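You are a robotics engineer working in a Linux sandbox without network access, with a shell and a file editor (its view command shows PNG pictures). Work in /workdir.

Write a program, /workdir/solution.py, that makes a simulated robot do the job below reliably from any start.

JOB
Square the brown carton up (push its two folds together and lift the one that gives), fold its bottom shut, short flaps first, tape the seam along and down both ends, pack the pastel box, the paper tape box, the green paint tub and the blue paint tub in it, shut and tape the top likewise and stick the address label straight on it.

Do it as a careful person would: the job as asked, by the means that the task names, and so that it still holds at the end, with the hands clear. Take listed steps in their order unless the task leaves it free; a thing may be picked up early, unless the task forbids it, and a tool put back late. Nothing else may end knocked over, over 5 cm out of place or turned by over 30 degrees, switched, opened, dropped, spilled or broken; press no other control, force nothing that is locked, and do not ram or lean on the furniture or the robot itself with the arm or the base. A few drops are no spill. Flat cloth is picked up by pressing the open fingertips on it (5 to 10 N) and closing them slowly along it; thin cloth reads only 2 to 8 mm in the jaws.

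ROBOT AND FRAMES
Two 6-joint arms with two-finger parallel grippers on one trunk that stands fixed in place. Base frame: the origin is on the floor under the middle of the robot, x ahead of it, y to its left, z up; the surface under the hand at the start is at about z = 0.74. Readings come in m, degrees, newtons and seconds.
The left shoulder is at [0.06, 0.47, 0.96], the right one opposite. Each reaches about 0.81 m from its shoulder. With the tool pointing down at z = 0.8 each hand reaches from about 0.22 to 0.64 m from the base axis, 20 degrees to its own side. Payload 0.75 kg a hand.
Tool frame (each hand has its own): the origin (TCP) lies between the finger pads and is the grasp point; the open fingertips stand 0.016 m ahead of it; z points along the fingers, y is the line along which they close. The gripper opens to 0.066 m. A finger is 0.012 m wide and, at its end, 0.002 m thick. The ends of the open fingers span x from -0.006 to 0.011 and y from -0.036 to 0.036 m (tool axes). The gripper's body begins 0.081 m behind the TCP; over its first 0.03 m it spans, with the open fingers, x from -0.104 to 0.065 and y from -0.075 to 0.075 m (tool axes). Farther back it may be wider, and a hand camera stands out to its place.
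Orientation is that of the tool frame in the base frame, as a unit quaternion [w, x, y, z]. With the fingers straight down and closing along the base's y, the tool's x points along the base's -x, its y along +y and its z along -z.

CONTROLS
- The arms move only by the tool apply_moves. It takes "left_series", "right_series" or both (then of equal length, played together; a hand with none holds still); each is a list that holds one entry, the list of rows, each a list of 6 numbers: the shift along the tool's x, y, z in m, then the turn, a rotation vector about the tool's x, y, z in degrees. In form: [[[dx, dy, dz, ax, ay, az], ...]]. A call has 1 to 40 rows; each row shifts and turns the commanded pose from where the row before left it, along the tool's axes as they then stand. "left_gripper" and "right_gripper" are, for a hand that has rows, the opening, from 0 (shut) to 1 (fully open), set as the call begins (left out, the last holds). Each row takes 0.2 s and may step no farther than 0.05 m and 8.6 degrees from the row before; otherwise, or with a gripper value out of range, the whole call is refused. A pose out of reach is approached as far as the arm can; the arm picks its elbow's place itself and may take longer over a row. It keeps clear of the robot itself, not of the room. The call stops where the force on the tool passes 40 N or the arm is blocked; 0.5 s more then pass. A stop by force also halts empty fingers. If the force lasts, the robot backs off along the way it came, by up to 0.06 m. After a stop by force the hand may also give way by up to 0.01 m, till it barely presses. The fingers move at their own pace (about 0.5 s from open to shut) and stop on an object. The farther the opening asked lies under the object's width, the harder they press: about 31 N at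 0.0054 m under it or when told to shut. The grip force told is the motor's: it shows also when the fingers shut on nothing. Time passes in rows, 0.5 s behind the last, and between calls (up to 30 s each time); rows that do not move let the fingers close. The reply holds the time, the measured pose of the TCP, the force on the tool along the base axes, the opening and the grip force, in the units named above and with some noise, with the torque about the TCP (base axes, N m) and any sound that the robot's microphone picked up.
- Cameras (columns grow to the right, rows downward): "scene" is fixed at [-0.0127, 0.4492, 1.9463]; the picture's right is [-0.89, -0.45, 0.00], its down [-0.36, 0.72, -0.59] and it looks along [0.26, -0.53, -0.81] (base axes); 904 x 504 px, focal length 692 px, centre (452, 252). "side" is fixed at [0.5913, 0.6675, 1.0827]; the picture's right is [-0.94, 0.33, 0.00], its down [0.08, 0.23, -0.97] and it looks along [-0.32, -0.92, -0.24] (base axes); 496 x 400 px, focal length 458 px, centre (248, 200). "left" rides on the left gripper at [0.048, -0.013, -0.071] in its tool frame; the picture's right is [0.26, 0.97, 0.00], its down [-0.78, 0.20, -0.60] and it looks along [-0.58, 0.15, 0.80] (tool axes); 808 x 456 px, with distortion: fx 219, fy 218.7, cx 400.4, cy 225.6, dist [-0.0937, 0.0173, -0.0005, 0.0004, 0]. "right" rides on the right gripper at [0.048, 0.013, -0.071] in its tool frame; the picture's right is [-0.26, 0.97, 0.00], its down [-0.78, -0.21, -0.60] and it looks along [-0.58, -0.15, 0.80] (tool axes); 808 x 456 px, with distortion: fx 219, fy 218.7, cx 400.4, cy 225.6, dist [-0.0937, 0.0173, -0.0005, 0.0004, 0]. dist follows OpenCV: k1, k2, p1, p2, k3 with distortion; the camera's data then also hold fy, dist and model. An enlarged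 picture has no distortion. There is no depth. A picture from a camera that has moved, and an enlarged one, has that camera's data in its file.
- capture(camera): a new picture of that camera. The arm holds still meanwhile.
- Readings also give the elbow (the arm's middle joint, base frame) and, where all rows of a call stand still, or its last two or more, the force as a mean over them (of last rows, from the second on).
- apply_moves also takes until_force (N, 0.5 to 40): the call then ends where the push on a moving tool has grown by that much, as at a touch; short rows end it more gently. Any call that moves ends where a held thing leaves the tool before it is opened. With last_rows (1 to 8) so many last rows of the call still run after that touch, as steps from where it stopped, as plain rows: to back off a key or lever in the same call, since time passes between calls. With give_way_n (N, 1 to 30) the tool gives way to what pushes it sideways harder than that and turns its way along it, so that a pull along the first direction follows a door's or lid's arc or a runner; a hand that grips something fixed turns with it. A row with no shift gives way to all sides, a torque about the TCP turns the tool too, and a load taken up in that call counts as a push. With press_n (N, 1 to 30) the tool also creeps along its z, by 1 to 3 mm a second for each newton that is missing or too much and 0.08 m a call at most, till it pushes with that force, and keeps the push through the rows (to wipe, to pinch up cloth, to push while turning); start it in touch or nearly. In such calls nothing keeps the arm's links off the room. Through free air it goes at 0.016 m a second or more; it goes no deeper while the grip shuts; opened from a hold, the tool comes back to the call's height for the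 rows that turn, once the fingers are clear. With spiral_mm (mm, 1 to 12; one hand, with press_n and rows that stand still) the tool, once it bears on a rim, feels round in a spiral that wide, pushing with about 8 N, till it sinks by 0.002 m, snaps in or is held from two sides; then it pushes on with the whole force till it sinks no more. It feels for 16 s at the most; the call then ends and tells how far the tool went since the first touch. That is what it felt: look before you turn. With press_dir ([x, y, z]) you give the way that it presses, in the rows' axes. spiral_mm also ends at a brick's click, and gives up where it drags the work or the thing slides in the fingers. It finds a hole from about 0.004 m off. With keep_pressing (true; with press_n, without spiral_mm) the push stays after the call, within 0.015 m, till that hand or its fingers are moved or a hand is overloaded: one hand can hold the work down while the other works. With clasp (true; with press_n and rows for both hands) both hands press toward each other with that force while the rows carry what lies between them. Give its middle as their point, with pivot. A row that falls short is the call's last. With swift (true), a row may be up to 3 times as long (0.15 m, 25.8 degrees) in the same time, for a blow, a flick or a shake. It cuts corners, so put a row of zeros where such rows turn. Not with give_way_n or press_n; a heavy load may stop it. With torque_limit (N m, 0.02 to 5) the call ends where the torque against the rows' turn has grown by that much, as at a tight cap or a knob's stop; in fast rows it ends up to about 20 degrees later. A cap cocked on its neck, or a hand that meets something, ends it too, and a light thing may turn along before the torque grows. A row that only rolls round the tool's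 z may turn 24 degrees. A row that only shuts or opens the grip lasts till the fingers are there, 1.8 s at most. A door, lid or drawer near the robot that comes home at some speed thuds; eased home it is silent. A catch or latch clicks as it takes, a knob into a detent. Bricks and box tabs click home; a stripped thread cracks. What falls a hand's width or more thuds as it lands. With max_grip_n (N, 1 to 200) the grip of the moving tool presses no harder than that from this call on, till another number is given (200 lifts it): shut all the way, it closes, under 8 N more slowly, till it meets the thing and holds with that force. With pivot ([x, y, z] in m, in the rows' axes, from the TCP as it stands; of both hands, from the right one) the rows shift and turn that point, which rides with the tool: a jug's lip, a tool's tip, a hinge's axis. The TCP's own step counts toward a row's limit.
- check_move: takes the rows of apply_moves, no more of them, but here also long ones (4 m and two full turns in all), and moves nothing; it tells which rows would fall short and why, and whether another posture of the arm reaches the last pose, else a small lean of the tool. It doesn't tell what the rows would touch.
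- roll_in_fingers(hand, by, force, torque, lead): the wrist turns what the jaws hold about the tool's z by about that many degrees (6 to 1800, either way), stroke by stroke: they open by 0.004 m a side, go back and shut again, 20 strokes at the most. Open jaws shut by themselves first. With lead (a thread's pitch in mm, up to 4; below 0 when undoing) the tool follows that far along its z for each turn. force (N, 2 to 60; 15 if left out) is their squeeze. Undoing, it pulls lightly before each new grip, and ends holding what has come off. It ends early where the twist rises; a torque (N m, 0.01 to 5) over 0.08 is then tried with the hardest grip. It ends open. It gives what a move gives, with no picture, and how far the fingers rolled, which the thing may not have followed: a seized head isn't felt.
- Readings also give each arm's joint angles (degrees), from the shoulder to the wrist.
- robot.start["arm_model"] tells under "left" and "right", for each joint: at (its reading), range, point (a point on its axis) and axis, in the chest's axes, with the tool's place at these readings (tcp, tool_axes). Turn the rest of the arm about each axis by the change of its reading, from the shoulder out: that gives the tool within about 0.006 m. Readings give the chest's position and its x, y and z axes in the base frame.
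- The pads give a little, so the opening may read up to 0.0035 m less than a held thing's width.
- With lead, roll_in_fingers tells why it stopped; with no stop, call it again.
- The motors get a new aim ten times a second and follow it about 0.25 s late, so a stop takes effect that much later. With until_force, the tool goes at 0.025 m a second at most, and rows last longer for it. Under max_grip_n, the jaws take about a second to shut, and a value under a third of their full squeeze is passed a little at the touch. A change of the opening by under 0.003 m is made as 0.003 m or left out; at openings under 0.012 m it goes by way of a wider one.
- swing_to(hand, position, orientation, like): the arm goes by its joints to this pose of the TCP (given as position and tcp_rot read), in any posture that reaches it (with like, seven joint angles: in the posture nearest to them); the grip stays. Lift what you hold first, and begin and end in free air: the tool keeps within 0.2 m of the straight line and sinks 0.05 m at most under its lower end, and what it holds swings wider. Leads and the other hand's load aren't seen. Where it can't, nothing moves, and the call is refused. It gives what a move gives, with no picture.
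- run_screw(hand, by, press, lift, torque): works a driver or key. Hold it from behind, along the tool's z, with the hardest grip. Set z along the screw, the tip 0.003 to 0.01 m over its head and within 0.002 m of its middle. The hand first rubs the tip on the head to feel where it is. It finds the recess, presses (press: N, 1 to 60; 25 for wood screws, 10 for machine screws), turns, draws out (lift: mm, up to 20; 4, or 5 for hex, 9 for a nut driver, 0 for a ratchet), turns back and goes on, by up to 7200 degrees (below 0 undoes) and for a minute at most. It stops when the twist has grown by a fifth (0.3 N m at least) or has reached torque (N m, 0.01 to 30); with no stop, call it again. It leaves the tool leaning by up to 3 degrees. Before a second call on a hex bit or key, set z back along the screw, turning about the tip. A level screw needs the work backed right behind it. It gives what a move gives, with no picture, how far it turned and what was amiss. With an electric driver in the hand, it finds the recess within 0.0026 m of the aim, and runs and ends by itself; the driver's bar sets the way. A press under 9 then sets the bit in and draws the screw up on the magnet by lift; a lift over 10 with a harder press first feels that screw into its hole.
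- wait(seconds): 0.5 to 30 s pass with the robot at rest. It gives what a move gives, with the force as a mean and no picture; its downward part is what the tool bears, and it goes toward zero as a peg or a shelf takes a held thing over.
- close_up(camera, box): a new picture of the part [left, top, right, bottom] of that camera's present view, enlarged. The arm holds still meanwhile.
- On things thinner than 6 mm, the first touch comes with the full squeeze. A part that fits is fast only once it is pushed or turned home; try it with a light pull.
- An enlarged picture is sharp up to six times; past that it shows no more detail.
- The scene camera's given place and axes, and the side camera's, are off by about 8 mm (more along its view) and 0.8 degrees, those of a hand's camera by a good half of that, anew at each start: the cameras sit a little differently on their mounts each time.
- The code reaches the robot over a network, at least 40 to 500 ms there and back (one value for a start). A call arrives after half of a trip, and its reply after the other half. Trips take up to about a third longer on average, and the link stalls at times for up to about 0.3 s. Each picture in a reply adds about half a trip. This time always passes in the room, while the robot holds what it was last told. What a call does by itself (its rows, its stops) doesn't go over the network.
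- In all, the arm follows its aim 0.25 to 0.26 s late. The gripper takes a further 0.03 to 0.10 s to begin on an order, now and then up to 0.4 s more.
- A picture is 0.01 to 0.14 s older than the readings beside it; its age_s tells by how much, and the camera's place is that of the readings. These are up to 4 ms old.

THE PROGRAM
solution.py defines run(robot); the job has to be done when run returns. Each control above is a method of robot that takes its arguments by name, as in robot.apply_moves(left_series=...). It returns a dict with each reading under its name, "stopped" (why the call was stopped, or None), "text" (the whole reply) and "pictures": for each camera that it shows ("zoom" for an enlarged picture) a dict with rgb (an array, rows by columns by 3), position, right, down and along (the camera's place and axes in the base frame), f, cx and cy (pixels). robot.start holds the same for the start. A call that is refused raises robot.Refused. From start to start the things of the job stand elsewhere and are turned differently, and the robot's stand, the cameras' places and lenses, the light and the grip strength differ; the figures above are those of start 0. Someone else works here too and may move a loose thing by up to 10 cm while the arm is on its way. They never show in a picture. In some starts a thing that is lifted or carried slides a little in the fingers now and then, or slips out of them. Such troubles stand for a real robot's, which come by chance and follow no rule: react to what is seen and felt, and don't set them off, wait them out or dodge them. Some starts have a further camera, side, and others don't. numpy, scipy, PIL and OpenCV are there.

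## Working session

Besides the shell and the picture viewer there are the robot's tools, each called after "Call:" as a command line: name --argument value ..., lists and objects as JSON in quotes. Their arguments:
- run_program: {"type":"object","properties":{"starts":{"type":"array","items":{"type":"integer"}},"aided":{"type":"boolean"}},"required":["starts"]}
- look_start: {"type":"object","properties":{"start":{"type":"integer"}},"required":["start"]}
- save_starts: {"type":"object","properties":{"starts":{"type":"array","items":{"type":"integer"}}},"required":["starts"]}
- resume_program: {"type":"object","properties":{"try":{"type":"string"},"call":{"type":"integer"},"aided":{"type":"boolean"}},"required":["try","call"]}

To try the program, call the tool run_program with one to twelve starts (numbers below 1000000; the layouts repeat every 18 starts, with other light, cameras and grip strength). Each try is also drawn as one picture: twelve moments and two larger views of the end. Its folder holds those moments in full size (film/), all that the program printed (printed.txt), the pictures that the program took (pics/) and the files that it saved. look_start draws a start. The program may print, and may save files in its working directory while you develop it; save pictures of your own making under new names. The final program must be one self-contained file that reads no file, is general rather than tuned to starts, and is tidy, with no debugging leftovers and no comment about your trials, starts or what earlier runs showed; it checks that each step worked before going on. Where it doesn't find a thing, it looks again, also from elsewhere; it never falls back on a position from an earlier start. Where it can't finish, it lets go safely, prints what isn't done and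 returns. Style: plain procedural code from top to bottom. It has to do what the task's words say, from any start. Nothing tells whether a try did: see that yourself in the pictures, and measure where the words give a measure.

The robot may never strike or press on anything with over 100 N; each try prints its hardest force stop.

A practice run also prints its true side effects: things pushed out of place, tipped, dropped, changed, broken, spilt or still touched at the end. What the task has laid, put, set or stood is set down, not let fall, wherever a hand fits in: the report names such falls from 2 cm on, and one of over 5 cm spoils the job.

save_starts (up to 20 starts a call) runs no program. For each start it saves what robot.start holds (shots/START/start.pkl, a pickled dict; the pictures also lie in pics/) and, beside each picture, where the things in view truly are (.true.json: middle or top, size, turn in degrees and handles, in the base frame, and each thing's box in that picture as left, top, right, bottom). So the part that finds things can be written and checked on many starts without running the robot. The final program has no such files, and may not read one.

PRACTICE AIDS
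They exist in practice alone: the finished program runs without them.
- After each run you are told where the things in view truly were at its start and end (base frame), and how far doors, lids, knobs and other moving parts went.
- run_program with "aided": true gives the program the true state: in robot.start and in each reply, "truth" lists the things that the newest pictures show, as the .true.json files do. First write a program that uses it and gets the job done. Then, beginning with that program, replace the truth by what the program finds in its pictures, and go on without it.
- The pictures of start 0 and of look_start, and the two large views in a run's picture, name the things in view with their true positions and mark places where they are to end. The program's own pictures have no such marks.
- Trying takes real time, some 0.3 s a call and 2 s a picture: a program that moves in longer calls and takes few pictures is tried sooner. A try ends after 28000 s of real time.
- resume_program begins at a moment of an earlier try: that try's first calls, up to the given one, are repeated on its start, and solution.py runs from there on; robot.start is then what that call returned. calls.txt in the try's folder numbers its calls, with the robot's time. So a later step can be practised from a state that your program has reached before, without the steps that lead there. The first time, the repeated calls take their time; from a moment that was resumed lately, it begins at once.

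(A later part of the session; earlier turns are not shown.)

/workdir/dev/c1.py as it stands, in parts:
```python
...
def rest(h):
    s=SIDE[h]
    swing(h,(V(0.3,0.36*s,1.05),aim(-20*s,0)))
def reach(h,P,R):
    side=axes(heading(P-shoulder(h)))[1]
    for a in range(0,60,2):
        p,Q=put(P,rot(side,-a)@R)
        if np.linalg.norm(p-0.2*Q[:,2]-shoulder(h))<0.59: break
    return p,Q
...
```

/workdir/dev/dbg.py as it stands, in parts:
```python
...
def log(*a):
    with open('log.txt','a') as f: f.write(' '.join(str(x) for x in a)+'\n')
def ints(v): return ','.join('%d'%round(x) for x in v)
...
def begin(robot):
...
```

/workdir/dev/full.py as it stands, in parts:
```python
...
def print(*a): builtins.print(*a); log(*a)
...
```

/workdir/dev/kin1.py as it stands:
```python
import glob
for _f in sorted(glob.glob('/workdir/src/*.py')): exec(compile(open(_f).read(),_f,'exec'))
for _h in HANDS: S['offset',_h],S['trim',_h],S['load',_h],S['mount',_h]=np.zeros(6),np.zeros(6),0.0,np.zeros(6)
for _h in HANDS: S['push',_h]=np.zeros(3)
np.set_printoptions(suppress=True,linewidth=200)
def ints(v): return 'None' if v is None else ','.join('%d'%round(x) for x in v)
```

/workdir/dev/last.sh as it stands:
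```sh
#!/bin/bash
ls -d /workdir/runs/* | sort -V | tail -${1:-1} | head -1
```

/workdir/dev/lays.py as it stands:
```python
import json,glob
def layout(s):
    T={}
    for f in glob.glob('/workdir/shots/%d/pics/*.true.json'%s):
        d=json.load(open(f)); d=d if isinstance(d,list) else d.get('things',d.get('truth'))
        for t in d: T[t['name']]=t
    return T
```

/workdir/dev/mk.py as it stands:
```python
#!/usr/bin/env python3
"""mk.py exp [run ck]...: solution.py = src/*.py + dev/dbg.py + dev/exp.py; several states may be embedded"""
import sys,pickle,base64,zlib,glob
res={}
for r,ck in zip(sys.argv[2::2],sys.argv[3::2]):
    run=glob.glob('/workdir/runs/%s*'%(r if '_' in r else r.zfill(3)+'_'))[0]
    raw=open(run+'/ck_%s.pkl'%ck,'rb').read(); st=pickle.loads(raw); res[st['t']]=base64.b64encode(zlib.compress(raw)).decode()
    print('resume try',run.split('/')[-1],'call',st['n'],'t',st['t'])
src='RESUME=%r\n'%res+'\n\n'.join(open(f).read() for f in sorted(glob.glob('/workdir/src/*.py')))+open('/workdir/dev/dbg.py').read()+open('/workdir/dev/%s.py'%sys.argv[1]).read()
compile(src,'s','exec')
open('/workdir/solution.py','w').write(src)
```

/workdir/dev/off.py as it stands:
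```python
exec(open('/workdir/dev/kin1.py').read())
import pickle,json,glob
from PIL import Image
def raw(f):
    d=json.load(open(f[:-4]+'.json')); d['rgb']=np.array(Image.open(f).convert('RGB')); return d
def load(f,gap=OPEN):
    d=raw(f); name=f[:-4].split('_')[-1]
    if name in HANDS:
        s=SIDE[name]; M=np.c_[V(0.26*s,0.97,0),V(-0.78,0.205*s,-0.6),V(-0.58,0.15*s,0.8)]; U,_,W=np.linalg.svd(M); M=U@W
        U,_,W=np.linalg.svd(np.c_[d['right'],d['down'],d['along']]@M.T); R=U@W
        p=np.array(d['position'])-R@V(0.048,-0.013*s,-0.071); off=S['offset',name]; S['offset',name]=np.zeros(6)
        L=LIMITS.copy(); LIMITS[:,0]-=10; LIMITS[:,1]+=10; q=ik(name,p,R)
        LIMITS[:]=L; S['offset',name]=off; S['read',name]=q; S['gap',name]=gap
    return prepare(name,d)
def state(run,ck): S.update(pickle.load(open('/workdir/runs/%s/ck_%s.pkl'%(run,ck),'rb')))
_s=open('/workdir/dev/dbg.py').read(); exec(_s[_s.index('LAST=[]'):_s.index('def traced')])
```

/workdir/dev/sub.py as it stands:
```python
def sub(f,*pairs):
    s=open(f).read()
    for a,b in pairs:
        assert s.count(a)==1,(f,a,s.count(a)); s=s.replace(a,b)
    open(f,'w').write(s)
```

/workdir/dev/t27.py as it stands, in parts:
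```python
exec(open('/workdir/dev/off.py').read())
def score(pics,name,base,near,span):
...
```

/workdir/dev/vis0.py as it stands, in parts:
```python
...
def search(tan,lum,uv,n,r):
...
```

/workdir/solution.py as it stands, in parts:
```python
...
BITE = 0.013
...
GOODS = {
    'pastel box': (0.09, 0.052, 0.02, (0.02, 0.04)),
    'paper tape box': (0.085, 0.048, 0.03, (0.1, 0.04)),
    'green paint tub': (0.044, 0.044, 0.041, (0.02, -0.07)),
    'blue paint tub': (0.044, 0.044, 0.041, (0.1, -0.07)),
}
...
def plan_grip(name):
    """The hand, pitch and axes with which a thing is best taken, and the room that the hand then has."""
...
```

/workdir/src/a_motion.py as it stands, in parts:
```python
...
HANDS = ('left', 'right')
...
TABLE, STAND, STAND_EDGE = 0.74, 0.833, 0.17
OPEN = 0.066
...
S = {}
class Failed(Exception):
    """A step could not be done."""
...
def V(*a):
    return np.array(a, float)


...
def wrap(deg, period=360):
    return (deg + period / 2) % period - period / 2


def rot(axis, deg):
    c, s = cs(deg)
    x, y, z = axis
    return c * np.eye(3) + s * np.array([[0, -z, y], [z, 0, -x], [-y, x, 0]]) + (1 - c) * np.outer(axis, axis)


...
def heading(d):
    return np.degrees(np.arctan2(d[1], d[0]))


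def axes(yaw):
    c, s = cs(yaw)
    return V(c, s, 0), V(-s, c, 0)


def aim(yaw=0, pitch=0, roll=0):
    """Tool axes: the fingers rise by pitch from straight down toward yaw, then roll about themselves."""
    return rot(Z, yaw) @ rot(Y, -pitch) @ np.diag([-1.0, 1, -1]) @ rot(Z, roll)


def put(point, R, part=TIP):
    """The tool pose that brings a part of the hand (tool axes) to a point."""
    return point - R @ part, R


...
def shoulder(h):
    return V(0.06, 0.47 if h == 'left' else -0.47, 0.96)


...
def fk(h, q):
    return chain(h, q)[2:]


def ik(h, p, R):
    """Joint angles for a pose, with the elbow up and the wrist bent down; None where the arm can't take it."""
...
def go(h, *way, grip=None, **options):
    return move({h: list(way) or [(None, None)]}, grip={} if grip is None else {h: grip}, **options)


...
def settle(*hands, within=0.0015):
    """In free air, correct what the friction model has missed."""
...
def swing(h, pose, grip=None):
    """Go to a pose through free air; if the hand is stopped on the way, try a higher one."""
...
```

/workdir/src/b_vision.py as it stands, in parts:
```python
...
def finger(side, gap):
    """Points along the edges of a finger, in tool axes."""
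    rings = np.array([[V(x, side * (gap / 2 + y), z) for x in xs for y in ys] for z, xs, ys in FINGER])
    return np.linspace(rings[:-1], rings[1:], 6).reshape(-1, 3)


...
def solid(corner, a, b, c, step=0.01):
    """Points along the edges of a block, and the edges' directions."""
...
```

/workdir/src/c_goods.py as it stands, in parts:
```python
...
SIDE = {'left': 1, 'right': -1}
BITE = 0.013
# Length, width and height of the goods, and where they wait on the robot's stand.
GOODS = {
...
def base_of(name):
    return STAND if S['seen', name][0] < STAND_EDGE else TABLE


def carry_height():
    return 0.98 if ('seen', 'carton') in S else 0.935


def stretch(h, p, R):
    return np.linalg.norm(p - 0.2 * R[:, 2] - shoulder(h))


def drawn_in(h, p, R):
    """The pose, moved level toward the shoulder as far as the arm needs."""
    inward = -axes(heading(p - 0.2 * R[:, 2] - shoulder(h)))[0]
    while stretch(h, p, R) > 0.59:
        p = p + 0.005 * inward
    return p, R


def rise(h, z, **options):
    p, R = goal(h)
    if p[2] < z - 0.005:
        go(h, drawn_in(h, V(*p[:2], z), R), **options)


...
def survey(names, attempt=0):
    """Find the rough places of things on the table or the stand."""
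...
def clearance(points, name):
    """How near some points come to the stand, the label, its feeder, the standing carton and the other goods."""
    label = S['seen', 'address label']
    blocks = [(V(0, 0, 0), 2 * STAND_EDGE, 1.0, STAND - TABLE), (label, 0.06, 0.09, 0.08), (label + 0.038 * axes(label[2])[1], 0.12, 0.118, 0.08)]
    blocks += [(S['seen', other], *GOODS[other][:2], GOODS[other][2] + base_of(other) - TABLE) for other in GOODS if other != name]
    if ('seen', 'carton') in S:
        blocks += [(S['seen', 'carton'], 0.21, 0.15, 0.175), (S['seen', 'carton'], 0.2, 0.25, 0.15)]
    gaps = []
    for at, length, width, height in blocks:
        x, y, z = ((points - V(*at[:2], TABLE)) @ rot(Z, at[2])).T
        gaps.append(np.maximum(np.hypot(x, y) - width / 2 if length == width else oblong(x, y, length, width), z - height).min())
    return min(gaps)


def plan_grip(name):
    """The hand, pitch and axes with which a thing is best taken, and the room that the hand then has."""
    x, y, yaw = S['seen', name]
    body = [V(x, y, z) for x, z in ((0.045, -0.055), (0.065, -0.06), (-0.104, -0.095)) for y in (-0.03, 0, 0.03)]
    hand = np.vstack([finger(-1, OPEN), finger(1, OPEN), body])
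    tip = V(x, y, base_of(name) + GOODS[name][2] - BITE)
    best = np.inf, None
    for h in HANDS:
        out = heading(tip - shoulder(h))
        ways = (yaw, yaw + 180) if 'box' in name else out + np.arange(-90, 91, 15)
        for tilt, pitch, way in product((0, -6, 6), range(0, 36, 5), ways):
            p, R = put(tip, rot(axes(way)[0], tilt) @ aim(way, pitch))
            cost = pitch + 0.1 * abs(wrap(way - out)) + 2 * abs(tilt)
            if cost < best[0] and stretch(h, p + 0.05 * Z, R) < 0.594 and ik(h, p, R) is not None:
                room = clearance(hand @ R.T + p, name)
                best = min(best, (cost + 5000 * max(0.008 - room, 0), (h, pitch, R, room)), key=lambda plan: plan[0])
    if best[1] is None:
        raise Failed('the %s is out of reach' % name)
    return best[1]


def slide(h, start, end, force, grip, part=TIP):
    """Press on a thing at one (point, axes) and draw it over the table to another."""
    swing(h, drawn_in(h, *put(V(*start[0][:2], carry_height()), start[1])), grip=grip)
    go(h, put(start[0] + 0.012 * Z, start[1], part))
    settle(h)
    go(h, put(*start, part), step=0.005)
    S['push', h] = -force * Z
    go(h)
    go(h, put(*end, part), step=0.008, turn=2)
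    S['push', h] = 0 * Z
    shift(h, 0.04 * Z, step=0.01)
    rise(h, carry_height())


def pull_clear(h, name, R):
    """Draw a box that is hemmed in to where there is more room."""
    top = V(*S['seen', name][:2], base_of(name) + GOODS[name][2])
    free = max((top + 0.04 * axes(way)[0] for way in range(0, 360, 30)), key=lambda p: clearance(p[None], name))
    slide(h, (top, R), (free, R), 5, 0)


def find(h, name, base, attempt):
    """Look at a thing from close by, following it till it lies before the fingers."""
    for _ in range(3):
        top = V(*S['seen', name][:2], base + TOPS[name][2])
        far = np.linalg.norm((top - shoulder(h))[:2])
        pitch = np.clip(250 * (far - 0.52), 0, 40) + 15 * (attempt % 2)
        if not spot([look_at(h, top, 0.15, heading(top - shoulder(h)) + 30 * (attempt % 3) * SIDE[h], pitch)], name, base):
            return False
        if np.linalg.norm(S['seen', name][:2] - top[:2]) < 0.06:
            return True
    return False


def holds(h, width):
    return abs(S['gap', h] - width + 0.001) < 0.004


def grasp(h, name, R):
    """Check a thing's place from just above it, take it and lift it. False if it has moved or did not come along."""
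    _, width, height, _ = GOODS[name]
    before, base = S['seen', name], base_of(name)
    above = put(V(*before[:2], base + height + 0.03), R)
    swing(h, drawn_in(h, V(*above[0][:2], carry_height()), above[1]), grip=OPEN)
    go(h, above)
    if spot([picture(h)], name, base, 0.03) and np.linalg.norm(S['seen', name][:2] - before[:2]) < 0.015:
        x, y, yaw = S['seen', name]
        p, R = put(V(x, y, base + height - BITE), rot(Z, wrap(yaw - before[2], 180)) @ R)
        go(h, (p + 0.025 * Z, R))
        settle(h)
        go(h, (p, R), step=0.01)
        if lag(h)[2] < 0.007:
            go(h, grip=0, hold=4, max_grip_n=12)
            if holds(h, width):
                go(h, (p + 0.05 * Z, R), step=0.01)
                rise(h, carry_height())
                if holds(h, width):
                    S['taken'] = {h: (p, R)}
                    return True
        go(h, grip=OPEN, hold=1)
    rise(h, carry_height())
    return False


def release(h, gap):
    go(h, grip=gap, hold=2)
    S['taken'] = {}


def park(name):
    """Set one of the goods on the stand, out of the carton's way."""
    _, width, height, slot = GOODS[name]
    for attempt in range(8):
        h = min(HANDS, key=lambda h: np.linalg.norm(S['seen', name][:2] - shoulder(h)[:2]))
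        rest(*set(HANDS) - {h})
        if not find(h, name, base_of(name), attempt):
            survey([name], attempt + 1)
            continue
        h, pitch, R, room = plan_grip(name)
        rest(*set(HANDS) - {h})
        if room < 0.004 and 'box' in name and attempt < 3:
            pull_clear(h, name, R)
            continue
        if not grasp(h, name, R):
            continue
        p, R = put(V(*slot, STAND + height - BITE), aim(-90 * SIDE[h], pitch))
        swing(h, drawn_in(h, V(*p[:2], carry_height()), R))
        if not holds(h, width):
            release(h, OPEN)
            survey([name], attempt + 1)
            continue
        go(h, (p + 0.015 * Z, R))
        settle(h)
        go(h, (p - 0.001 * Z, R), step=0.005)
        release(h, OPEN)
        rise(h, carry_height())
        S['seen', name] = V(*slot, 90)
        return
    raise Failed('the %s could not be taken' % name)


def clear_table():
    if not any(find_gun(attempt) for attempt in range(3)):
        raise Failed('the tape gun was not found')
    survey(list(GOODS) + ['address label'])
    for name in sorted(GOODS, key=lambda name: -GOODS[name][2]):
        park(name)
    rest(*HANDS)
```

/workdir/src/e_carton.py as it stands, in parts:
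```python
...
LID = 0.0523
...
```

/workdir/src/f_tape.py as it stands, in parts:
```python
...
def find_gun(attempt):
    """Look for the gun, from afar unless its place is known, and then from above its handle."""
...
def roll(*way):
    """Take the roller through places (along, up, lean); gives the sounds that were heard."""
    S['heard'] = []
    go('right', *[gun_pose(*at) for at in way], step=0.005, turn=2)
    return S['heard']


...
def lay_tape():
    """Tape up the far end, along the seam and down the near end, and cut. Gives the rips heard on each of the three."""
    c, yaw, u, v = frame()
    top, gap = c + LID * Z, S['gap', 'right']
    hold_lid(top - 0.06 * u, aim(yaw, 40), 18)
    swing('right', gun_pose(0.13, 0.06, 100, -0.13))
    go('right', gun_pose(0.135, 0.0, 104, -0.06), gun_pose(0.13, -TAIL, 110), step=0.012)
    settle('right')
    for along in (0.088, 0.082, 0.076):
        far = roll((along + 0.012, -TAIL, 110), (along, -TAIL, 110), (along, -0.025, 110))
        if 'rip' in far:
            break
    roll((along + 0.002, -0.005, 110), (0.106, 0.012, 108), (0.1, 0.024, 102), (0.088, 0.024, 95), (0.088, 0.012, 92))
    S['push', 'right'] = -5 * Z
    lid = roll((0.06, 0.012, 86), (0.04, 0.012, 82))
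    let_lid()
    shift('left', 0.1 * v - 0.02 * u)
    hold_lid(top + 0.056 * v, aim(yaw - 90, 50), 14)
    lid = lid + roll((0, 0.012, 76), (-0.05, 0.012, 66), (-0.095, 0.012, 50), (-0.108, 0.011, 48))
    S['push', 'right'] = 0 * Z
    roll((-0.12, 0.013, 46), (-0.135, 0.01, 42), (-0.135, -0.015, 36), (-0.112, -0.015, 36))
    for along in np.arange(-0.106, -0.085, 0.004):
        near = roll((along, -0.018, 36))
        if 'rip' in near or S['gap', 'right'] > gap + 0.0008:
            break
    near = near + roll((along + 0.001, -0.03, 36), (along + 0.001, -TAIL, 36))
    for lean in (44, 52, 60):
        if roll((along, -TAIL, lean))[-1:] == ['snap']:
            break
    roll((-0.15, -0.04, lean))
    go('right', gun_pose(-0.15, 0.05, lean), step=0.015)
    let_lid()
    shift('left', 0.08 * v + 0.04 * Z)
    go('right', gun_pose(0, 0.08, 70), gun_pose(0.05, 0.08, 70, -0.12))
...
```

Call:
resume_program --try "087_start45" --call 250 --aided true

```text
start 45: the program ran to its end; ended at 837 s after 67 calls; force stops 0; side effects: kit paint green is still touched; kit paint blue is still touched; kit pastels is still touched; kit tapes is still touched; picture: runs/089_start45/film.png
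truly, at the start (base frame, m): brown carton middle [0.429, -0.145, 0.742], turned -95.0 degrees; pastel box middle [0.439, 0.044, 0.75], turned 179.0 degrees; brown carton inside top [0.384, -0.141, 0.813], turned -95.0 degrees; paper tape box middle [0.482, 0.16, 0.755], turned 15.0 degrees; green paint tub middle [0.605, -0.06, 0.76], turned -156.0 degrees; blue paint tub middle [0.359, 0.128, 0.76], turned -107.0 degrees; address label middle [0.592, 0.11, 0.815], turned -91.0 degrees; brown carton left bottom flap middle [0.35, -0.107, 0.748], turned to 0.0 degrees (shut 90.0, open 0.0); brown carton front bottom flap middle [0.343, -0.137, 0.742], turned to 0.0 degrees (shut 90.0, open 0.0); brown carton left wall middle [0.432, -0.115, 0.748], turned to 2.0 degrees (shut 90.0, open 0.0); brown carton back bottom flap middle [0.33, -0.276, 0.751], turned to 0.0 degrees (shut 90.0, open 0.0); brown carton back wall middle [0.416, -0.284, 0.751], turned to 178.0 degrees (shut 90.0, open 0.0); brown carton left top flap middle [0.514, -0.122, 0.748], turned to 0.0 degrees (shut 90.0, open 0.0); brown carton front top flap middle [0.515, -0.153, 0.742], turned to 0.0 degrees (shut 90.0, open 0.0); brown carton back top flap middle [0.502, -0.292, 0.751], turned to 0.0 degrees (shut 90.0, open 0.0); green brush pen cap middle [0.317, 0.34, 0.768], turned -90.0 degrees
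truly, at the end (base frame, m): brown carton middle [0.299, -0.19, 0.861], turned -15.0 degrees; pastel box middle [0.021, 0.037, 0.843], turned 91.0 degrees; brown carton inside top [0.318, -0.121, 0.906], turned -15.0 degrees; paper tape box middle [0.1, 0.038, 0.848], turned -90.0 degrees; green paint tub middle [0.02, -0.063, 0.853], turned -103.0 degrees; blue paint tub middle [0.1, -0.071, 0.853], turned -147.0 degrees; address label middle [0.592, 0.11, 0.815], turned -91.0 degrees; brown carton back bottom flap middle [0.333, -0.088, 0.912], turned to 90.5 degrees (shut 90.0, open 0.0); brown carton front bottom flap middle [0.309, -0.156, 0.912], turned to 90.3 degrees (shut 90.0, open 0.0); brown carton left bottom flap middle [0.257, -0.106, 0.907], turned to 91.5 degrees (shut 90.0, open 0.0); brown carton right bottom flap middle [0.385, -0.138, 0.905], turned to 95.4 degrees (shut 90.0, open 0.0); brown carton back wall middle [0.342, -0.053, 0.861], turned to 92.7 degrees (shut 90.0, open 0.0); brown carton left wall middle [0.223, -0.096, 0.861], turned to 87.3 degrees (shut 90.0, open 0.0); brown carton right wall middle [0.419, -0.148, 0.861], turned to 87.3 degrees (shut 90.0, open 0.0); brown carton back top flap middle [0.342, -0.054, 0.775], turned to 0.5 degrees (shut 90.0, open 0.0); brown carton left top flap middle [0.223, -0.096, 0.779], turned to -0.1 degrees (shut 90.0, open 0.0)
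truly, parts that move: brown carton left bottom flap turns from 90 (shut) to 0 (open) degrees: 0 at the start, 0 to 159.5 on the way, 91.5 at the end; brown carton front bottom flap turns from 90 (shut) to 0 (open) degrees: 0 at the start, -0.5 to 90.4 on the way, 90.3 at the end; brown carton left wall turns from 90 (shut) to 0 (open) degrees: 2 at the start, 2 to 134 on the way, 87.3 at the end; brown carton back bottom flap turns from 90 (shut) to 0 (open) degrees: 0 at the start, 0 to 90.5 on the way, 90.5 at the end; brown carton back wall turns from 90 (shut) to 0 (open) degrees: 178 at the start, 46 to 178 on the way, 92.7 at the end; brown carton left top flap turns from 90 (shut) to 0 (open) degrees: 0 at the start, -0.1 to 2.1 on the way, -0.1 at the end; brown carton front top flap turns from 90 (shut) to 0 (open) degrees: 0 at the start, -2.4 to 1 on the way, 0.2 at the end; brown carton back top flap turns from 90 (shut) to 0 (open) degrees: 0 at the start, 0 to 4.2 on the way, 0.5 at the end
```

```bash
cd /workdir; grep -v ">>\|match" runs/088_start46/log.txt | cut -c1-150; grep -v ">>\|match" runs/089_start45/log.txt | cut -c1-150; python3 -c "
from PIL import Image
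a=[Image.open('/workdir/runs/%s/ends_e.png'%r) for r in('088_start46','089_start45')]
M=Image.new('RGB',(a[0].width,a[0].height*2)); [M.paste(x,(0,k*a[0].height)) for k,x in enumerate(a)]; M.save('/workdir/pics/a.png')"
```

```text
 259   fit 0.82 -59,-16 -0.0 51.8
 262   fit 0.76 317,-123 -15.4 88.3 54.2 52.9
MARK a 262 t 663
 275    roll 88,-25,110  lag 7,-3,-4 g 22.4 F 4,1,-6 tool 37,-25,49 roller 106,-5,-36 box 2,7,0
 276    roll 82,-25,110 rip lag 7,-3,0 g 23.0 F -2,-1,-8 tool 37,-27,48 roller 103,-5,-34 box 2,7,0
 277    roll 88,12,92 rip lag 1,-1,6 g 21.9 F -1,-2,-1 tool 40,-21,52 roller 94,1,12 box 2,7,0
 278    roll 40,12,82 rip rip lag 0,-3,5 g 21.9 F 1,-1,2 tool 41,-22,52 roller 48,-2,12 box 2,7,0
 287    roll -108,11,48 rip rip rip rip rip rip rip rip rip lag 2,-3,-2 g 21.9 F -1,4,4 tool 42,-23,52 roller -96,-6,10 box 2,5,0
 288    roll -112,-15,36  lag -3,-4,-5 g 21.9 F -7,4,-5 tool 44,-18,54 roller -111,-6,-28 box 2,5,0
 289    roll -106,-18,36  lag -2,-4,-5 g 22.7 F -5,5,-4 tool 43,-16,56 roller -105,-3,-34 box 2,5,0
 290    roll -105,-50,36  lag -1,-5,-5 g 22.7 F 2,-2,-7 tool 42,-15,57 roller -104,-4,-67 box 2,5,0
 291    roll -106,-50,44  lag -4,-4,-4 g 22.7 F -4,-2,-6 tool 42,-15,56 roller -109,-1,-65 box 2,4,0
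 292    roll -106,-50,52  lag -7,-4,-2 g 22.7 F -7,0,-4 tool 44,-17,54 roller -116,-2,-63 box 4,3,0
 293    roll -106,-50,60  lag -9,-2,3 g 23.0 F -9,4,1 tool 44,-17,53 roller -122,2,-57 box 5,2,0
 294    roll -150,-40,60  lag -1,-3,-3 g 22.7 F 0,-3,-7 tool 42,-17,56 roller -151,-1,-52 box 5,2,0
[1, 11, 0]
END call 314 t 822
 259   fit 0.82 -54,-17 -0.0 51.2
 262   fit 0.71 318,-124 -15.2 88.8 55.1 43.5
MARK a 262 t 671
 276    roll 88,-25,110  lag 6,-3,-2 g 22.4 F 13,8,0 tool 38,-21,40 roller 106,-8,-35 box -3,7,2
 277    roll 82,-25,110  lag 6,-3,-4 g 22.8 F 10,5,-2 tool 37,-22,40 roller 103,-8,-37 box -4,7,3
 278    roll 76,-25,110 rip lag 8,-4,-3 g 23.2 F 18,9,2 tool 38,-22,40 roller 101,-8,-38 box -4,6,3
 279    roll 88,12,92 rip lag 2,-2,6 g 22.0 F 1,-2,-3 tool 39,-19,41 roller 98,-5,13 box -1,8,1
 280    roll 40,12,82 rip rip rip lag 0,-2,3 g 21.6 F 5,4,10 tool 39,-17,41 roller 45,-7,12 box -1,8,0
 289    roll -108,11,48 rip rip rip rip rip rip rip rip lag -2,-2,-5 g 22.0 F 2,0,-1 tool 39,-19,41 roller -101,-5,10 box 0,4,0
 290    roll -112,-15,36  lag -5,-3,-7 g 22.0 F -7,6,-4 tool 39,-16,42 roller -114,-5,-24 box 0,4,0
 291    roll -106,-18,36  lag -6,-3,-7 g 22.0 F -5,2,-5 tool 40,-15,42 roller -110,-4,-30 box 0,4,0
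 292    roll -102,-18,36  lag -5,-3,-7 g 22.8 F -3,0,-7 tool 40,-13,43 roller -106,-4,-32 box 0,4,0
 293    roll -101,-50,36  lag -5,-4,-6 g 22.8 F -3,2,-7 tool 40,-12,44 roller -105,-5,-64 box 0,4,0
 294    roll -102,-50,44  lag -6,-2,-6 g 22.8 F -1,-1,-6 tool 41,-13,43 roller -106,-4,-62 box 0,4,0
 295    roll -102,-50,52  lag -8,0,-3 g 22.8 F -9,5,-1 tool 41,-12,42 roller -113,-1,-60 box 1,4,0
 296    roll -102,-50,60  lag -12,0,0 g 22.8 F -8,1,-1 tool 42,-12,41 roller -120,1,-57 box 2,3,0
 297    roll -150,-40,60  lag -3,-1,-4 g 22.8 F 2,-3,-6 tool 40,-13,44 roller -154,-1,-50 box 2,3,0
[1, 11, 0]
END call 317 t 836
```

View /workdir/pics/a.png

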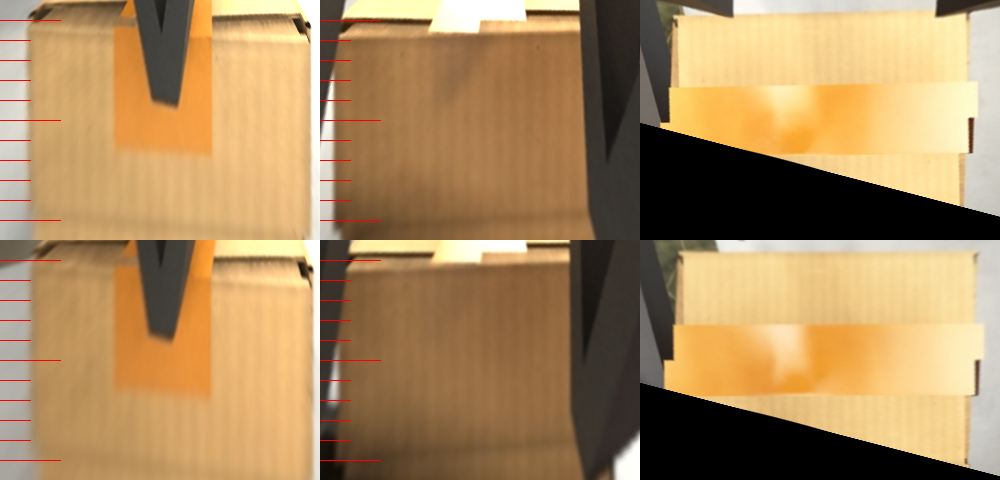

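```bash
cd /workdir; grep -l " roll " runs/08[1-5]*/log.txt; for r in 081_start11 082_start11 085_start7; do echo $r; grep " roll -1\| roll -9\| roll -8" runs/$r/log.txt | cut -c1-110; done; for s in 38 41 42 49; do echo $s; sed -n '/== 5/,/lay_tape/p' runs/087_start$s/log.txt | grep ">>"; done
```

```text
runs/084_start7/log.txt
runs/085_start7/log.txt
081_start11
082_start11
085_start7
 529    roll -95,12,50 rip rip rip rip rip rip rip lag 1,-2,-1 g 21.7
 530    roll -103,12,49  lag 1,-2,-1 g 21.7
 531    roll -110,11,48  lag -2,-3,-4 g 21.7
 532    roll -112,-15,36  lag -1,-2,-1 g 21.7
 533    roll -106,-20,36  lag -3,-3,-1 g 22.0
 534    roll -102,-20,36 rip lag -5,-4,-1 g 22.0
 535    roll -102,-25,36 rip lag -4,-4,-2 g 22.0
 536    roll -102,-30,36  lag -4,-4,-2 g 22.0
 537    roll -102,-35,36  lag -4,-3,-2 g 22.0
 538    roll -102,-40,36 snap rip lag -3,-4,-3 g 22.0
 539    roll -102,-45,36  lag -3,-4,-3 g 22.0
 540    roll -102,-45,39  lag -3,-3,-1 g 22.0
 541    roll -102,-45,42 snap lag -2,-3,-1 g 22.0
 542    roll -150,-40,42  lag 2,-2,-2 g 22.0
38
 361 >> apply_moves  heard: snap
41
 284 >> apply_moves  heard: snap
42
 275 >> apply_moves  heard: snap
49
 273 >> apply_moves  heard: snap
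```

```bash
cd /workdir; cat > /tmp/e.py <<'E'
exec(open('/workdir/dev/sub.py').read())
sub('src/f_tape.py',
("""    top, gap = c + LID * Z, S['gap', 'right']
""","""    top = c + LID * Z
"""),
("""    for along in np.arange(-0.106, -0.085, 0.004):
        near = roll((along, -0.018, 36))
        if 'rip' in near or S['gap', 'right'] > gap + 0.0008:
            break
""","""    for along in np.arange(-0.106, -0.08, 0.004):
        near = roll((along, -0.018, 36))
        if 'rip' in near:
            break
"""))
E
python3 /tmp/e.py; sed -n '5,14p' runs/087_start37/log.txt | cut -c1-220; sed -n '8,16p' runs/087_start48/log.txt | cut -c1-220; cat > dev/t30.py <<'E'
exec(open('/workdir/dev/off.py').read())
from lays import layout
for run,s,name in(('087_start37',1,'green paint tub'),('087_start48',12,'blue paint tub'),('087_start49',13,'blue paint tub'),('087_start37',1,'pastel box'),('087_start48',12,'paper tape box')):
    state(run,1); T=layout(s)
    for n in list(GOODS)+['address label']: S['seen',n]=V(*T[n]['centre'][:2],T[n]['yaw'])
    h,pitch,R,room=plan_grip(name); p,_=put(V(*S['seen',name][:2],TABLE+GOODS[name][2]-BITE),R)
    print(run,name,ints(p*1000),h,pitch,'xaxis',np.round(R[:,0],2),'z',np.round(R[:,2],2),'room',room,ints(ik(h,p,R)))
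E
python3 dev/t30.py
```

```text
  39   match tape gun 0.51 374,-470,20 err 0,0,-3
  41   match tape gun 0.66 375,-469,24 err 1,1,1
  49   match green paint tub 0.35 210,152,0 err -3,-3,0
  56 >> apply_moves  left hand out of reach, approached as far as the arm can: row 1 (row 1: the arm would meet the robot's body; s
  61 !! grasp ['left', 'green paint tub'] False
       T green paint tub 213,155,760 yaw 11.0 tilt 0 [0.74, 0.781]
  70 >> apply_moves  left hand out of reach, approached as far as the arm can: row 2 (row 2: the arm would meet the robot's body; s
  75 !! grasp ['left', 'green paint tub'] False
       T green paint tub 213,155,760 yaw 11.0 tilt 0 [0.74, 0.781]
  83 >> apply_moves  left hand out of reach, approached as far as the arm can: row 2 (row 2: the arm would meet the robot's body; s
  79 !! grasp ['left', 'blue paint tub'] False
       T blue paint tub 215,-38,760 yaw 165.0 tilt 0 [0.74, 0.781]
  90 >> apply_moves  left hand out of reach, approached as far as the arm can: row 1 (row 1: the arm would meet the robot's body; s
  95 !! grasp ['left', 'blue paint tub'] False
       T blue paint tub 215,-38,760 yaw 165.0 tilt 0 [0.74, 0.781]
 106 >> apply_moves  left hand out of reach, approached as far as the arm can: row 2 (row 2: the arm would meet the robot's body; s
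 111 !! grasp ['left', 'blue paint tub'] False
       T blue paint tub 215,-38,760 yaw 165.0 tilt 0 [0.74, 0.781]
 115   match blue paint tub 0.51 220,-39,0 err 5,-1,0
087_start37 green paint tub 215,154,784 left 0 xaxis [-0.94  0.33  0.  ] z [ 0.  0. -1.] room 0.006000000000000116 64,21,120,0,39,45
087_start48 blue paint tub 217,-37,784 right 0 xaxis [-0.9  -0.43  0.  ] z [ 0.  0. -1.] room 0.006000000000000116 70,36,92,0,52,45
087_start49 blue paint tub 241,150,784 left 0 xaxis [-0.7   0.71  0.  ] z [ 0.  0. -1.] room 0.01100000000000012 60,23,116,0,41,15
087_start37 pastel box 239,58,763 left 5 xaxis [ 0.96  0.26 -0.09] z [-0.08 -0.02 -1.  ] room 0.00788826459794384 64,37,95,6,49,-105
087_start48 paper tape box 228,87,773 right 0 xaxis [-0.34 -0.94 -0.  ] z [-0.1   0.04 -0.99] room -0.003567009644618341 71,61,44,6,75,-1
```

```bash
cd /workdir; cat > dev/i2.py <<'E'
import re
@guarded
def run(robot):
    begin(robot); rest('right'); h='left'; first=True
    for way,pitch,gap in ((0,0,OPEN),(0,-15,OPEN),(0,-25,OPEN),(0,15,OPEN),(-45,0,OPEN),(-90,0,OPEN),(-90,0,0.056),(-90,20,OPEN),(-135,0,OPEN),(-180,0,OPEN),(-180,15,OPEN)):
        R=aim(way,pitch)
        try: swing(h,(V(0.3,0.15,0.95),R),grip=gap)
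        except Failed: log(way,pitch,'no'); continue
        o=[]
        for z in(0.8,0.784,0.763):
            p,Rr=fk(h,S['order',h]); rows=[np.r_[Rr.T@(V(0.295,0.15,z)-p),0,0,0].tolist()]+[np.r_[Rr.T@V(-0.003,0,0),0,0,0].tolist()]*39
            t=robot.check_move(left_series=[rows])['text']
            if first: log(t[:500]); first=False
            m=re.search(r'rows? (\d+)',t); k=int(m.group(1)) if m and 'body' in t else None
            if k is None: o.append('free'); continue
            x=0.295-0.003*(k-1); body=[V(a,y,c) for a,c in((0.045,-0.055),(0.065,-0.06),(-0.104,-0.095)) for y in(-0.03,0,0.03)]
            P=np.vstack([finger(-1,gap),finger(1,gap),body])@Rr.T+V(x,0.15,z); d=np.stack([P[:,0]-0.17,P[:,2]-0.833],1); d=np.linalg.norm(np.maximum(d,0),axis=1)+np.minimum(d.max(1),0)
            o.append('x %d room %d (%s)'%(x*1000,d.min()*1000,'finger' if d.argmin()<len(P)-9 else 'body'))
        log(way,pitch,gap,' | '.join(o))
E
python3 dev/mk.py i2
```

```text
(no output)
```

Call:
run_program --starts '[37]'

```text
start 37: the program ran to its end; ended at 29 s after 47 calls; force stops 0; side effects: none; picture: runs/090_start37/film.png
truly, at the start (base frame, m): brown carton middle [0.293, -0.127, 0.742], turned -77.0 degrees; pastel box middle [0.24, 0.058, 0.75], turned -165.0 degrees; brown carton inside top [0.249, -0.137, 0.813], turned -77.0 degrees; paper tape box middle [0.33, 0.217, 0.755], turned 84.0 degrees; green paint tub middle [0.213, 0.155, 0.76], turned 11.0 degrees; blue paint tub middle [0.399, 0.085, 0.76], turned 95.0 degrees; address label middle [0.492, 0.073, 0.815], turned -83.0 degrees; brown carton left wall middle [0.286, -0.098, 0.748], turned to 2.0 degrees (shut 90.0, open 0.0); brown carton back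 wall middle [0.324, -0.264, 0.751], turned to 178.0 degrees (shut 90.0, open 0.0); brown carton left top flap middle [0.366, -0.079, 0.748], turned to 0.0 degrees (shut 90.0, open 0.0); brown carton front top flap middle [0.377, -0.108, 0.742], turned to 0.0 degrees (shut 90.0, open 0.0); brown carton left bottom flap middle [0.206, -0.116, 0.748], turned to 0.0 degrees (shut 90.0, open 0.0); brown carton back top flap middle [0.408, -0.244, 0.751], turned to 0.0 degrees (shut 90.0, open 0.0); brown carton front bottom flap middle [0.209, -0.146, 0.742], turned to 0.0 degrees (shut 90.0, open 0.0); brown carton back bottom flap middle [0.24, -0.283, 0.751], turned to 0.0 degrees (shut 90.0, open 0.0); label feeder middle [0.53, 0.078, 0.777], turned -83.0 degrees
truly, at the end (base frame, m): brown carton middle [0.293, -0.127, 0.742], turned -77.0 degrees; pastel box middle [0.24, 0.058, 0.75], turned -165.0 degrees; brown carton inside top [0.249, -0.137, 0.813], turned -77.0 degrees; paper tape box middle [0.33, 0.217, 0.755], turned 84.0 degrees; green paint tub middle [0.213, 0.155, 0.76], turned 11.0 degrees; blue paint tub middle [0.399, 0.085, 0.76], turned 95.0 degrees; address label middle [0.492, 0.073, 0.815], turned -83.0 degrees; green brush pen cap middle [0.217, 0.34, 0.768], turned -90.0 degrees; pillar knob middle [0.422, 0.35, 0.765], turned -90.0 degrees; label feeder middle [0.53, 0.078, 0.777], turned -83.0 degrees; orange brush pen cap middle [0.217, 0.38, 0.768], turned -90.0 degrees; blue tape gun middle [0.374, -0.47, 0.769], turned 23.0 degrees; brown carton back bottom flap middle [0.24, -0.283, 0.751], turned to 0.0 degrees (shut 90.0, open 0.0); brown carton back wall middle [0.324, -0.264, 0.751], turned to 178.0 degrees (shut 90.0, open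 0.0); brown carton left top flap middle [0.366, -0.079, 0.748], turned to 0.0 degrees (shut 90.0, open 0.0); brown carton left wall middle [0.286, -0.098, 0.748], turned to 2.0 degrees (shut 90.0, open 0.0)
truly, parts that move: brown carton left wall turns from 90 (shut) to 0 (open) degrees: 2 at the start, 2 to 2 on the way, 2 at the end; brown carton back wall turns from 90 (shut) to 0 (open) degrees: 178 at the start, 178 to 178 on the way, 178 at the end; brown carton left top flap turns from 90 (shut) to 0 (open) degrees: 0 at the start, 0 to 0 on the way, 0 at the end; brown carton front top flap turns from 90 (shut) to 0 (open) degrees: 0 at the start, 0 to 0 on the way, 0 at the end; brown carton left bottom flap turns from 90 (shut) to 0 (open) degrees: 0 at the start, 0 to 0 on the way, 0 at the end; brown carton back top flap turns from 90 (shut) to 0 (open) degrees: 0 at the start, 0 to 0 on the way, 0 at the end; brown carton front bottom flap turns from 90 (shut) to 0 (open) degrees: 0 at the start, 0 to 0 on the way, 0 at the end; brown carton back bottom flap turns from 90 (shut) to 0 (open) degrees: 0 at the start, 0 to 0 on the way, 0 at the end
```

```bash
cd /workdir; cat $(dev/last.sh)/log.txt
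```

```text
left hand would fall short: row 35, 36, 37, 38, 39, 40 (row 35: the arm would meet the robot's body; short by 0.004 m and 0.0 degrees; no clear posture reaches the last pose from here)
0 0 0.066 x 192 room 6 (finger) | x 201 room 4 (body) | x 231 room -4 (body)
0 -15 0.066 x 187 room 1 (finger) | x 187 room 1 (finger) | x 187 room -6 (body)
0 -25 0.066 x 187 room 0 (finger) | x 187 room 0 (finger) | x 181 room -6 (finger)
0 15 0.066 x 210 room 6 (body) | x 219 room -9 (body) | x 259 room 10 (body)
-45 0 0.066 x 225 room 1 (finger) | x 235 room 7 (finger) | x 235 room -3 (body)
-90 0 0.066 x 231 room 0 (finger) | x 235 room -1 (finger) | x 247 room 2 (finger)
-90 0 0.056 x 225 room 0 (finger) | x 228 room -2 (finger) | x 247 room 7 (finger)
-90 20 0.066 x 231 room -1 (finger) | x 235 room -3 (finger) | x 250 room 5 (finger)
-135 0 0.066 x 228 room 0 (finger) | x 235 room -5 (finger) | x 238 room -13 (finger)
-180 0 0.066 x 195 room 2 (finger) | x 201 room -1 (finger) | x 201 room -13 (finger)
-180 15 0.066 x 184 room 0 (finger) | x 187 room 0 (finger) | x 187 room -8 (finger)
END call 14 t 29
```

```bash
cd /workdir; cat > /tmp/e.py <<'E'
exec(open('/workdir/dev/sub.py').read())
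s=open('src/c_goods.py').read()
a=s.index('def plan_grip'); b=s.index('def slide')
s=s[:a]+'''def hand_room(h, p, R, gap, name):
    """The room round the hand in a pose, or None out of reach. The controller keeps the pose that it reads off the stand."""
    q = ik(h, p, R)
    if q is None or abs(q[5]) > 155 or q[4] < 8 or stretch(h, p + 0.05 * Z, R) > 0.594:
        return None
    hand = np.vstack([finger(-1, gap), finger(1, gap), BODY])
    p1, R1 = fk(h, q - S['offset', h])
    x, _, z = (hand @ R1.T + p1).T
    return min(clearance(hand @ R.T + p, name), np.maximum(x - STAND_EDGE, z - STAND).min() - 0.004)


def plan_grip(name, at):
    """The room that the hand has when a thing at this place is best taken, and which hand that is, its pitch and its axes."""
    _, width, height, _ = GOODS[name]
    tip = V(*at[:2], (STAND if at[0] < STAND_EDGE else TABLE) + height - BITE)
    best = np.inf, (-1, None, 0, None)
    for h in HANDS:
        out = heading(tip - shoulder(h))
        ways = (at[2], at[2] + 180) if 'box' in name else out + np.arange(-90, 91, 15)
        for tilt, pitch, way in product((0, -6, 6), range(-25, 36, 5), ways):
            cost = abs(pitch) + 0.1 * abs(wrap(way - out)) + 2 * abs(tilt)
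            p, R = put(tip, rot(axes(way)[0], tilt) @ aim(way, pitch))
            room = hand_room(h, p, R, width + SLACK, name) if cost < best[0] else None
            if room is not None:
                best = min(best, (cost + 5000 * max(0.008 - room, 0), (room, h, pitch, R)), key=lambda plan: plan[0])
    return best[1]


'''+s[b:]
open('src/c_goods.py','w').write(s)
sub('src/c_goods.py',("BITE = 0.013\n","""BITE, SLACK = 0.013, 0.015
BODY = np.array([V(x, y, z) for x, z in ((0.045, -0.05), (0.068, -0.055), (-0.104, -0.095)) for y in (-0.03, 0, 0.03)])
"""))
E
python3 /tmp/e.py; cat > dev/t30.py <<'E'
exec(open('/workdir/dev/off.py').read())
from lays import layout
import time
for s in range(18):
    T=layout(s); o=[]
    for n in list(GOODS)+['address label']: S['seen',n]=V(*T[n]['centre'][:2],T[n]['yaw'])
    left=sorted(GOODS,key=lambda n:-GOODS[n][2]); t=time.time()
    while left:
        plans={n:plan_grip(n,S['seen',n]) for n in left}
        n=max(left,key=lambda n:min(plans[n][0],0.007)); room,h,pitch,R=plans[n]; left.remove(n)
        o.append('%s %s p%d t%d room %d'%(n[:5],h and h[0],pitch,0 if R is None else np.degrees(np.arcsin(R[2,1])),room*1000)+('!' if room<0.006 else '')); S['seen',n]=V(*GOODS[n][3],90)
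    print(s,' | '.join(o),'%.1fs'%(time.time()-t))
E
python3 dev/t30.py
```

```text
0 green l p0 t0 room 27 | blue  l p0 t0 room 20 | paper l p0 t0 room 18 | paste r p0 t0 room 28 0.3s
1 green l p-15 t0 room 12 | blue  l p0 t0 room 15 | paper l p0 t0 room 64 | paste r p-10 t0 room 7 0.3s
2 green l p0 t0 room 52 | blue  l p0 t0 room 24 | paper l p0 t0 room 83 | paste l p10 t0 room 15 0.3s
3 green l p0 t0 room 25 | blue  l p0 t0 room 22 | paper l p10 t0 room 9 | paste l p0 t0 room 40 0.2s
4 green l p0 t0 room 14 | blue  l p0 t0 room 36 | paper l p0 t0 room 22 | paste r p0 t0 room 25 0.3s
5 green l p0 t0 room 9 | blue  l p0 t0 room 44 | paper l p0 t0 room 24 | paste l p0 t0 room 29 0.3s
6 green l p0 t0 room 40 | blue  l p0 t0 room 22 | paper l p0 t0 room 21 | paste l p0 t0 room 54 0.2s
7 green r p10 t0 room 28 | blue  l p0 t0 room 9 | paper l p0 t0 room 40 | paste l p0 t0 room 63 0.2s
8 green l p0 t0 room 16 | blue  l p15 t0 room 19 | paper l p0 t0 room 40 | paste l p0 t0 room 37 0.2s
9 green r p30 t0 room 52 | blue  l p0 t0 room 33 | paper l p0 t0 room 8 | paste l p0 t0 room 37 0.2s
10 green l p0 t0 room 18 | blue  l p0 t0 room 24 | paper l p0 t0 room 48 | paste l p0 t0 room 7 0.2s
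11 green r p-10 t0 room 9 | blue  l p0 t0 room 34 | paste r p0 t0 room 42 | paper r p0 t-6 room -11! 0.4s
12 green l p0 t0 room 29 | blue  l p-10 t0 room 9 | paste l p0 t0 room 24 | paper l p-25 t6 room 2! 0.5s
13 green l p0 t0 room 39 | blue  l p-5 t0 room 7 | paper l p5 t0 room 7 | paste r p0 t0 room 30 0.3s
14 green l p0 t0 room 9 | blue  l p0 t0 room 71 | paper l p0 t0 room 8 | paste r p0 t0 room 11 0.3s
15 green l p0 t0 room 8 | blue  l p0 t0 room 42 | paper l p0 t0 room 24 | paste l p0 t0 room 40 0.2s
16 green r p-15 t0 room 11 | blue  l p0 t0 room 49 | paper r p0 t0 room 25 | paste l p0 t0 room 12 0.3s
17 green l p0 t0 room 40 | blue  l p0 t0 room 43 | paper l p0 t0 room 14 | paste r p35 t-6 room 6 0.3s
```

```bash
cd /workdir; cat > /tmp/e.py <<'E'
exec(open('/workdir/dev/sub.py').read())
s=open('src/c_goods.py').read()
a=s.index('def pull_clear'); b=s.index('def find(')
s=s[:a]+'''def pull_clear(h, name):
    """Draw a box that is hemmed in to where the hand has more room."""
    (length, width, height, _), at = GOODS[name], S['seen', name]
    rim = solid(V(-length, -width, 0) / 2, length * X, width * Y, 0.004 * Z)[0] @ rot(Z, at[2]).T + V(*at[:2], TABLE)
    top = V(*at[:2], TABLE + height)
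    steps = [size * axes(way)[0] for size in (0.025, 0.045) for way in range(0, 360, 30)]
    step = max(steps, key=lambda d: min(plan_grip(name, at + d)[0], clearance(rim + d, name), 0.015))
    R = aim(0, -15) if top[0] < 0.27 else aim(heading(top - shoulder(h)), reach_pitch(h, top + step))
    slide(h, (top, R), (top + step, R), 5, 0)
    S['seen', name] = at + step


'''+s[b:]
a=s.index('def park(');
s=s[:a]+'''def park(name):
    """Set one of the goods on the stand, out of the carton's way."""
    _, width, height, slot = GOODS[name]
    for attempt in range(8):
        h = min(HANDS, key=lambda h: np.linalg.norm(S['seen', name][:2] - shoulder(h)[:2]))
        rest(*set(HANDS) - {h})
        if not find(h, name, base_of(name), attempt):
            survey([name], attempt + 1)
            continue
        room, hand, pitch, R = plan_grip(name, S['seen', name])
        if room < 0.004 and 'box' in name and attempt < 4:
            pull_clear(h, name)
            continue
        if hand is None:
            break
        h = hand
        rest(*set(HANDS) - {h})
        if not grasp(h, name, R):
            continue
        p, R = put(V(*slot, STAND + height - BITE), aim(-90 * SIDE[h], pitch))
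        swing(h, drawn_in(h, V(*p[:2], carry_height()), R))
        if not holds(h, width):
            release(h, OPEN)
            survey([name], attempt + 1)
            continue
        go(h, (p + 0.015 * Z, R))
        settle(h)
        go(h, (p - 0.001 * Z, R), step=0.005)
        release(h, OPEN)
        rise(h, carry_height())
        S['seen', name] = V(*slot, 90)
        return
    raise Failed('the %s could not be taken' % name)


def clear_table():
    """Set the goods aside, the tall ones first, but one that is hemmed in only after its neighbours."""
    if not any(find_gun(attempt) for attempt in range(3)):
        raise Failed('the tape gun was not found')
    survey(list(GOODS) + ['address label'])
    waiting = sorted(GOODS, key=lambda name: -GOODS[name][2])
    while waiting:
        name = max(waiting, key=lambda name: min(plan_grip(name, S['seen', name])[0], 0.005))
        park(name)
        waiting.remove(name)
    rest(*HANDS)
'''
open('src/c_goods.py','w').write(s)
sub('src/c_goods.py',
("""0.2, 0.25, 0.15)]
""","""0.2, 0.25, 0.15)]
    else:
        blocks += [(S['seen', 'flat carton'] + 0.07 * axes(S['seen', 'flat carton'][2])[0], 0.34, 0.24, 0.006)]
"""),
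("its feeder, the standing carton and","its feeder, the carton and"),
("""        far = np.linalg.norm((top - shoulder(h))[:2])
        pitch = np.clip(250 * (far - 0.52), 0, 40) + 15 * (attempt % 2)
""","""        pitch = reach_pitch(h, top) + 15 * (attempt % 2)
"""),
("""def drawn_in(h""","""def reach_pitch(h, point):
    \"\"\"How far the fingers must rise from straight down to reach a point.\"\"\"
    return np.clip(250 * (np.linalg.norm((point - shoulder(h))[:2]) - 0.52), 0, 40)


def drawn_in(h"""),
("""above[1]), grip=OPEN)
""","""above[1]), grip=width + SLACK)
"""),
("""        go(h, grip=OPEN, hold=1)
    rise""","""        go(h, grip=width + SLACK, hold=1)
    rise"""))
E
python3 /tmp/e.py; sed -i "s/    left=sorted/    S['seen','flat carton']=V(*T['brown carton']['centre'][:2],T['brown carton']['yaw']); left=sorted/; s/0.007))/0.005))/" dev/t30.py; python3 dev/t30.py | grep '!\|room [0-6] '; grep -B3 -A3 "!!" runs/087_start38/log.txt | cut -c1-120 | head -30; grep -B3 -A2 "!!" runs/087_start50/log.txt | cut -c1-120 | head
```

```text
11 green r p-10 t0 room 9 | blue  l p0 t0 room 34 | paste r p0 t0 room 28 | paper r p0 t-6 room -11! 0.4s
12 green l p0 t0 room 29 | blue  l p-10 t0 room 9 | paste l p0 t0 room 24 | paper l p-25 t6 room 2! 0.5s
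  49   match green paint tub 0.36 318,89,0 err -4,1,0
  49   match blue paint tub 0.48 498,206,0 err -3,4,0
 110   match pastel box 0.05 477,26,341 err -6,-5,-12
 110 !! find ['left', 'pastel box', 0] False
       T pastel box 483,31,750 yaw -7.0 tilt 0 [0.74, 0.76]
 122   match pastel box 0.08 477,33,351 err -6,2,-2
 122 !! find ['left', 'pastel box', 1] False
       T pastel box 483,31,750 yaw -7.0 tilt 0 [0.74, 0.76]
MARK 2 154 t 331
== 2 square the carton up
  41   match tape gun 0.63 447,-547,14 err 8,4,2
  49   match paper tape box 0.37 449,73,24 err -3,5,1
  77   match blue paint tub 0.02 303,140,0 err 17,54,0
  78 !! grasp ['left', 'blue paint tub'] False
       T blue paint tub 286,86,760 yaw 135.0 tilt 0 [0.74, 0.781]
MARK 2 140 t 319Traceback (most recent call last):
  File "/workdir/dev/t30.py", line 7, in <module>
    S['seen','flat carton']=V(*T['brown carton']['centre'][:2],T['brown carton']['yaw']); left=sorted(GOODS,key=lambda n:-GOODS[n][2]); t=time.time()
                               ~^^^^^^^^^^^^^^^^
KeyError: 'brown carton'
```

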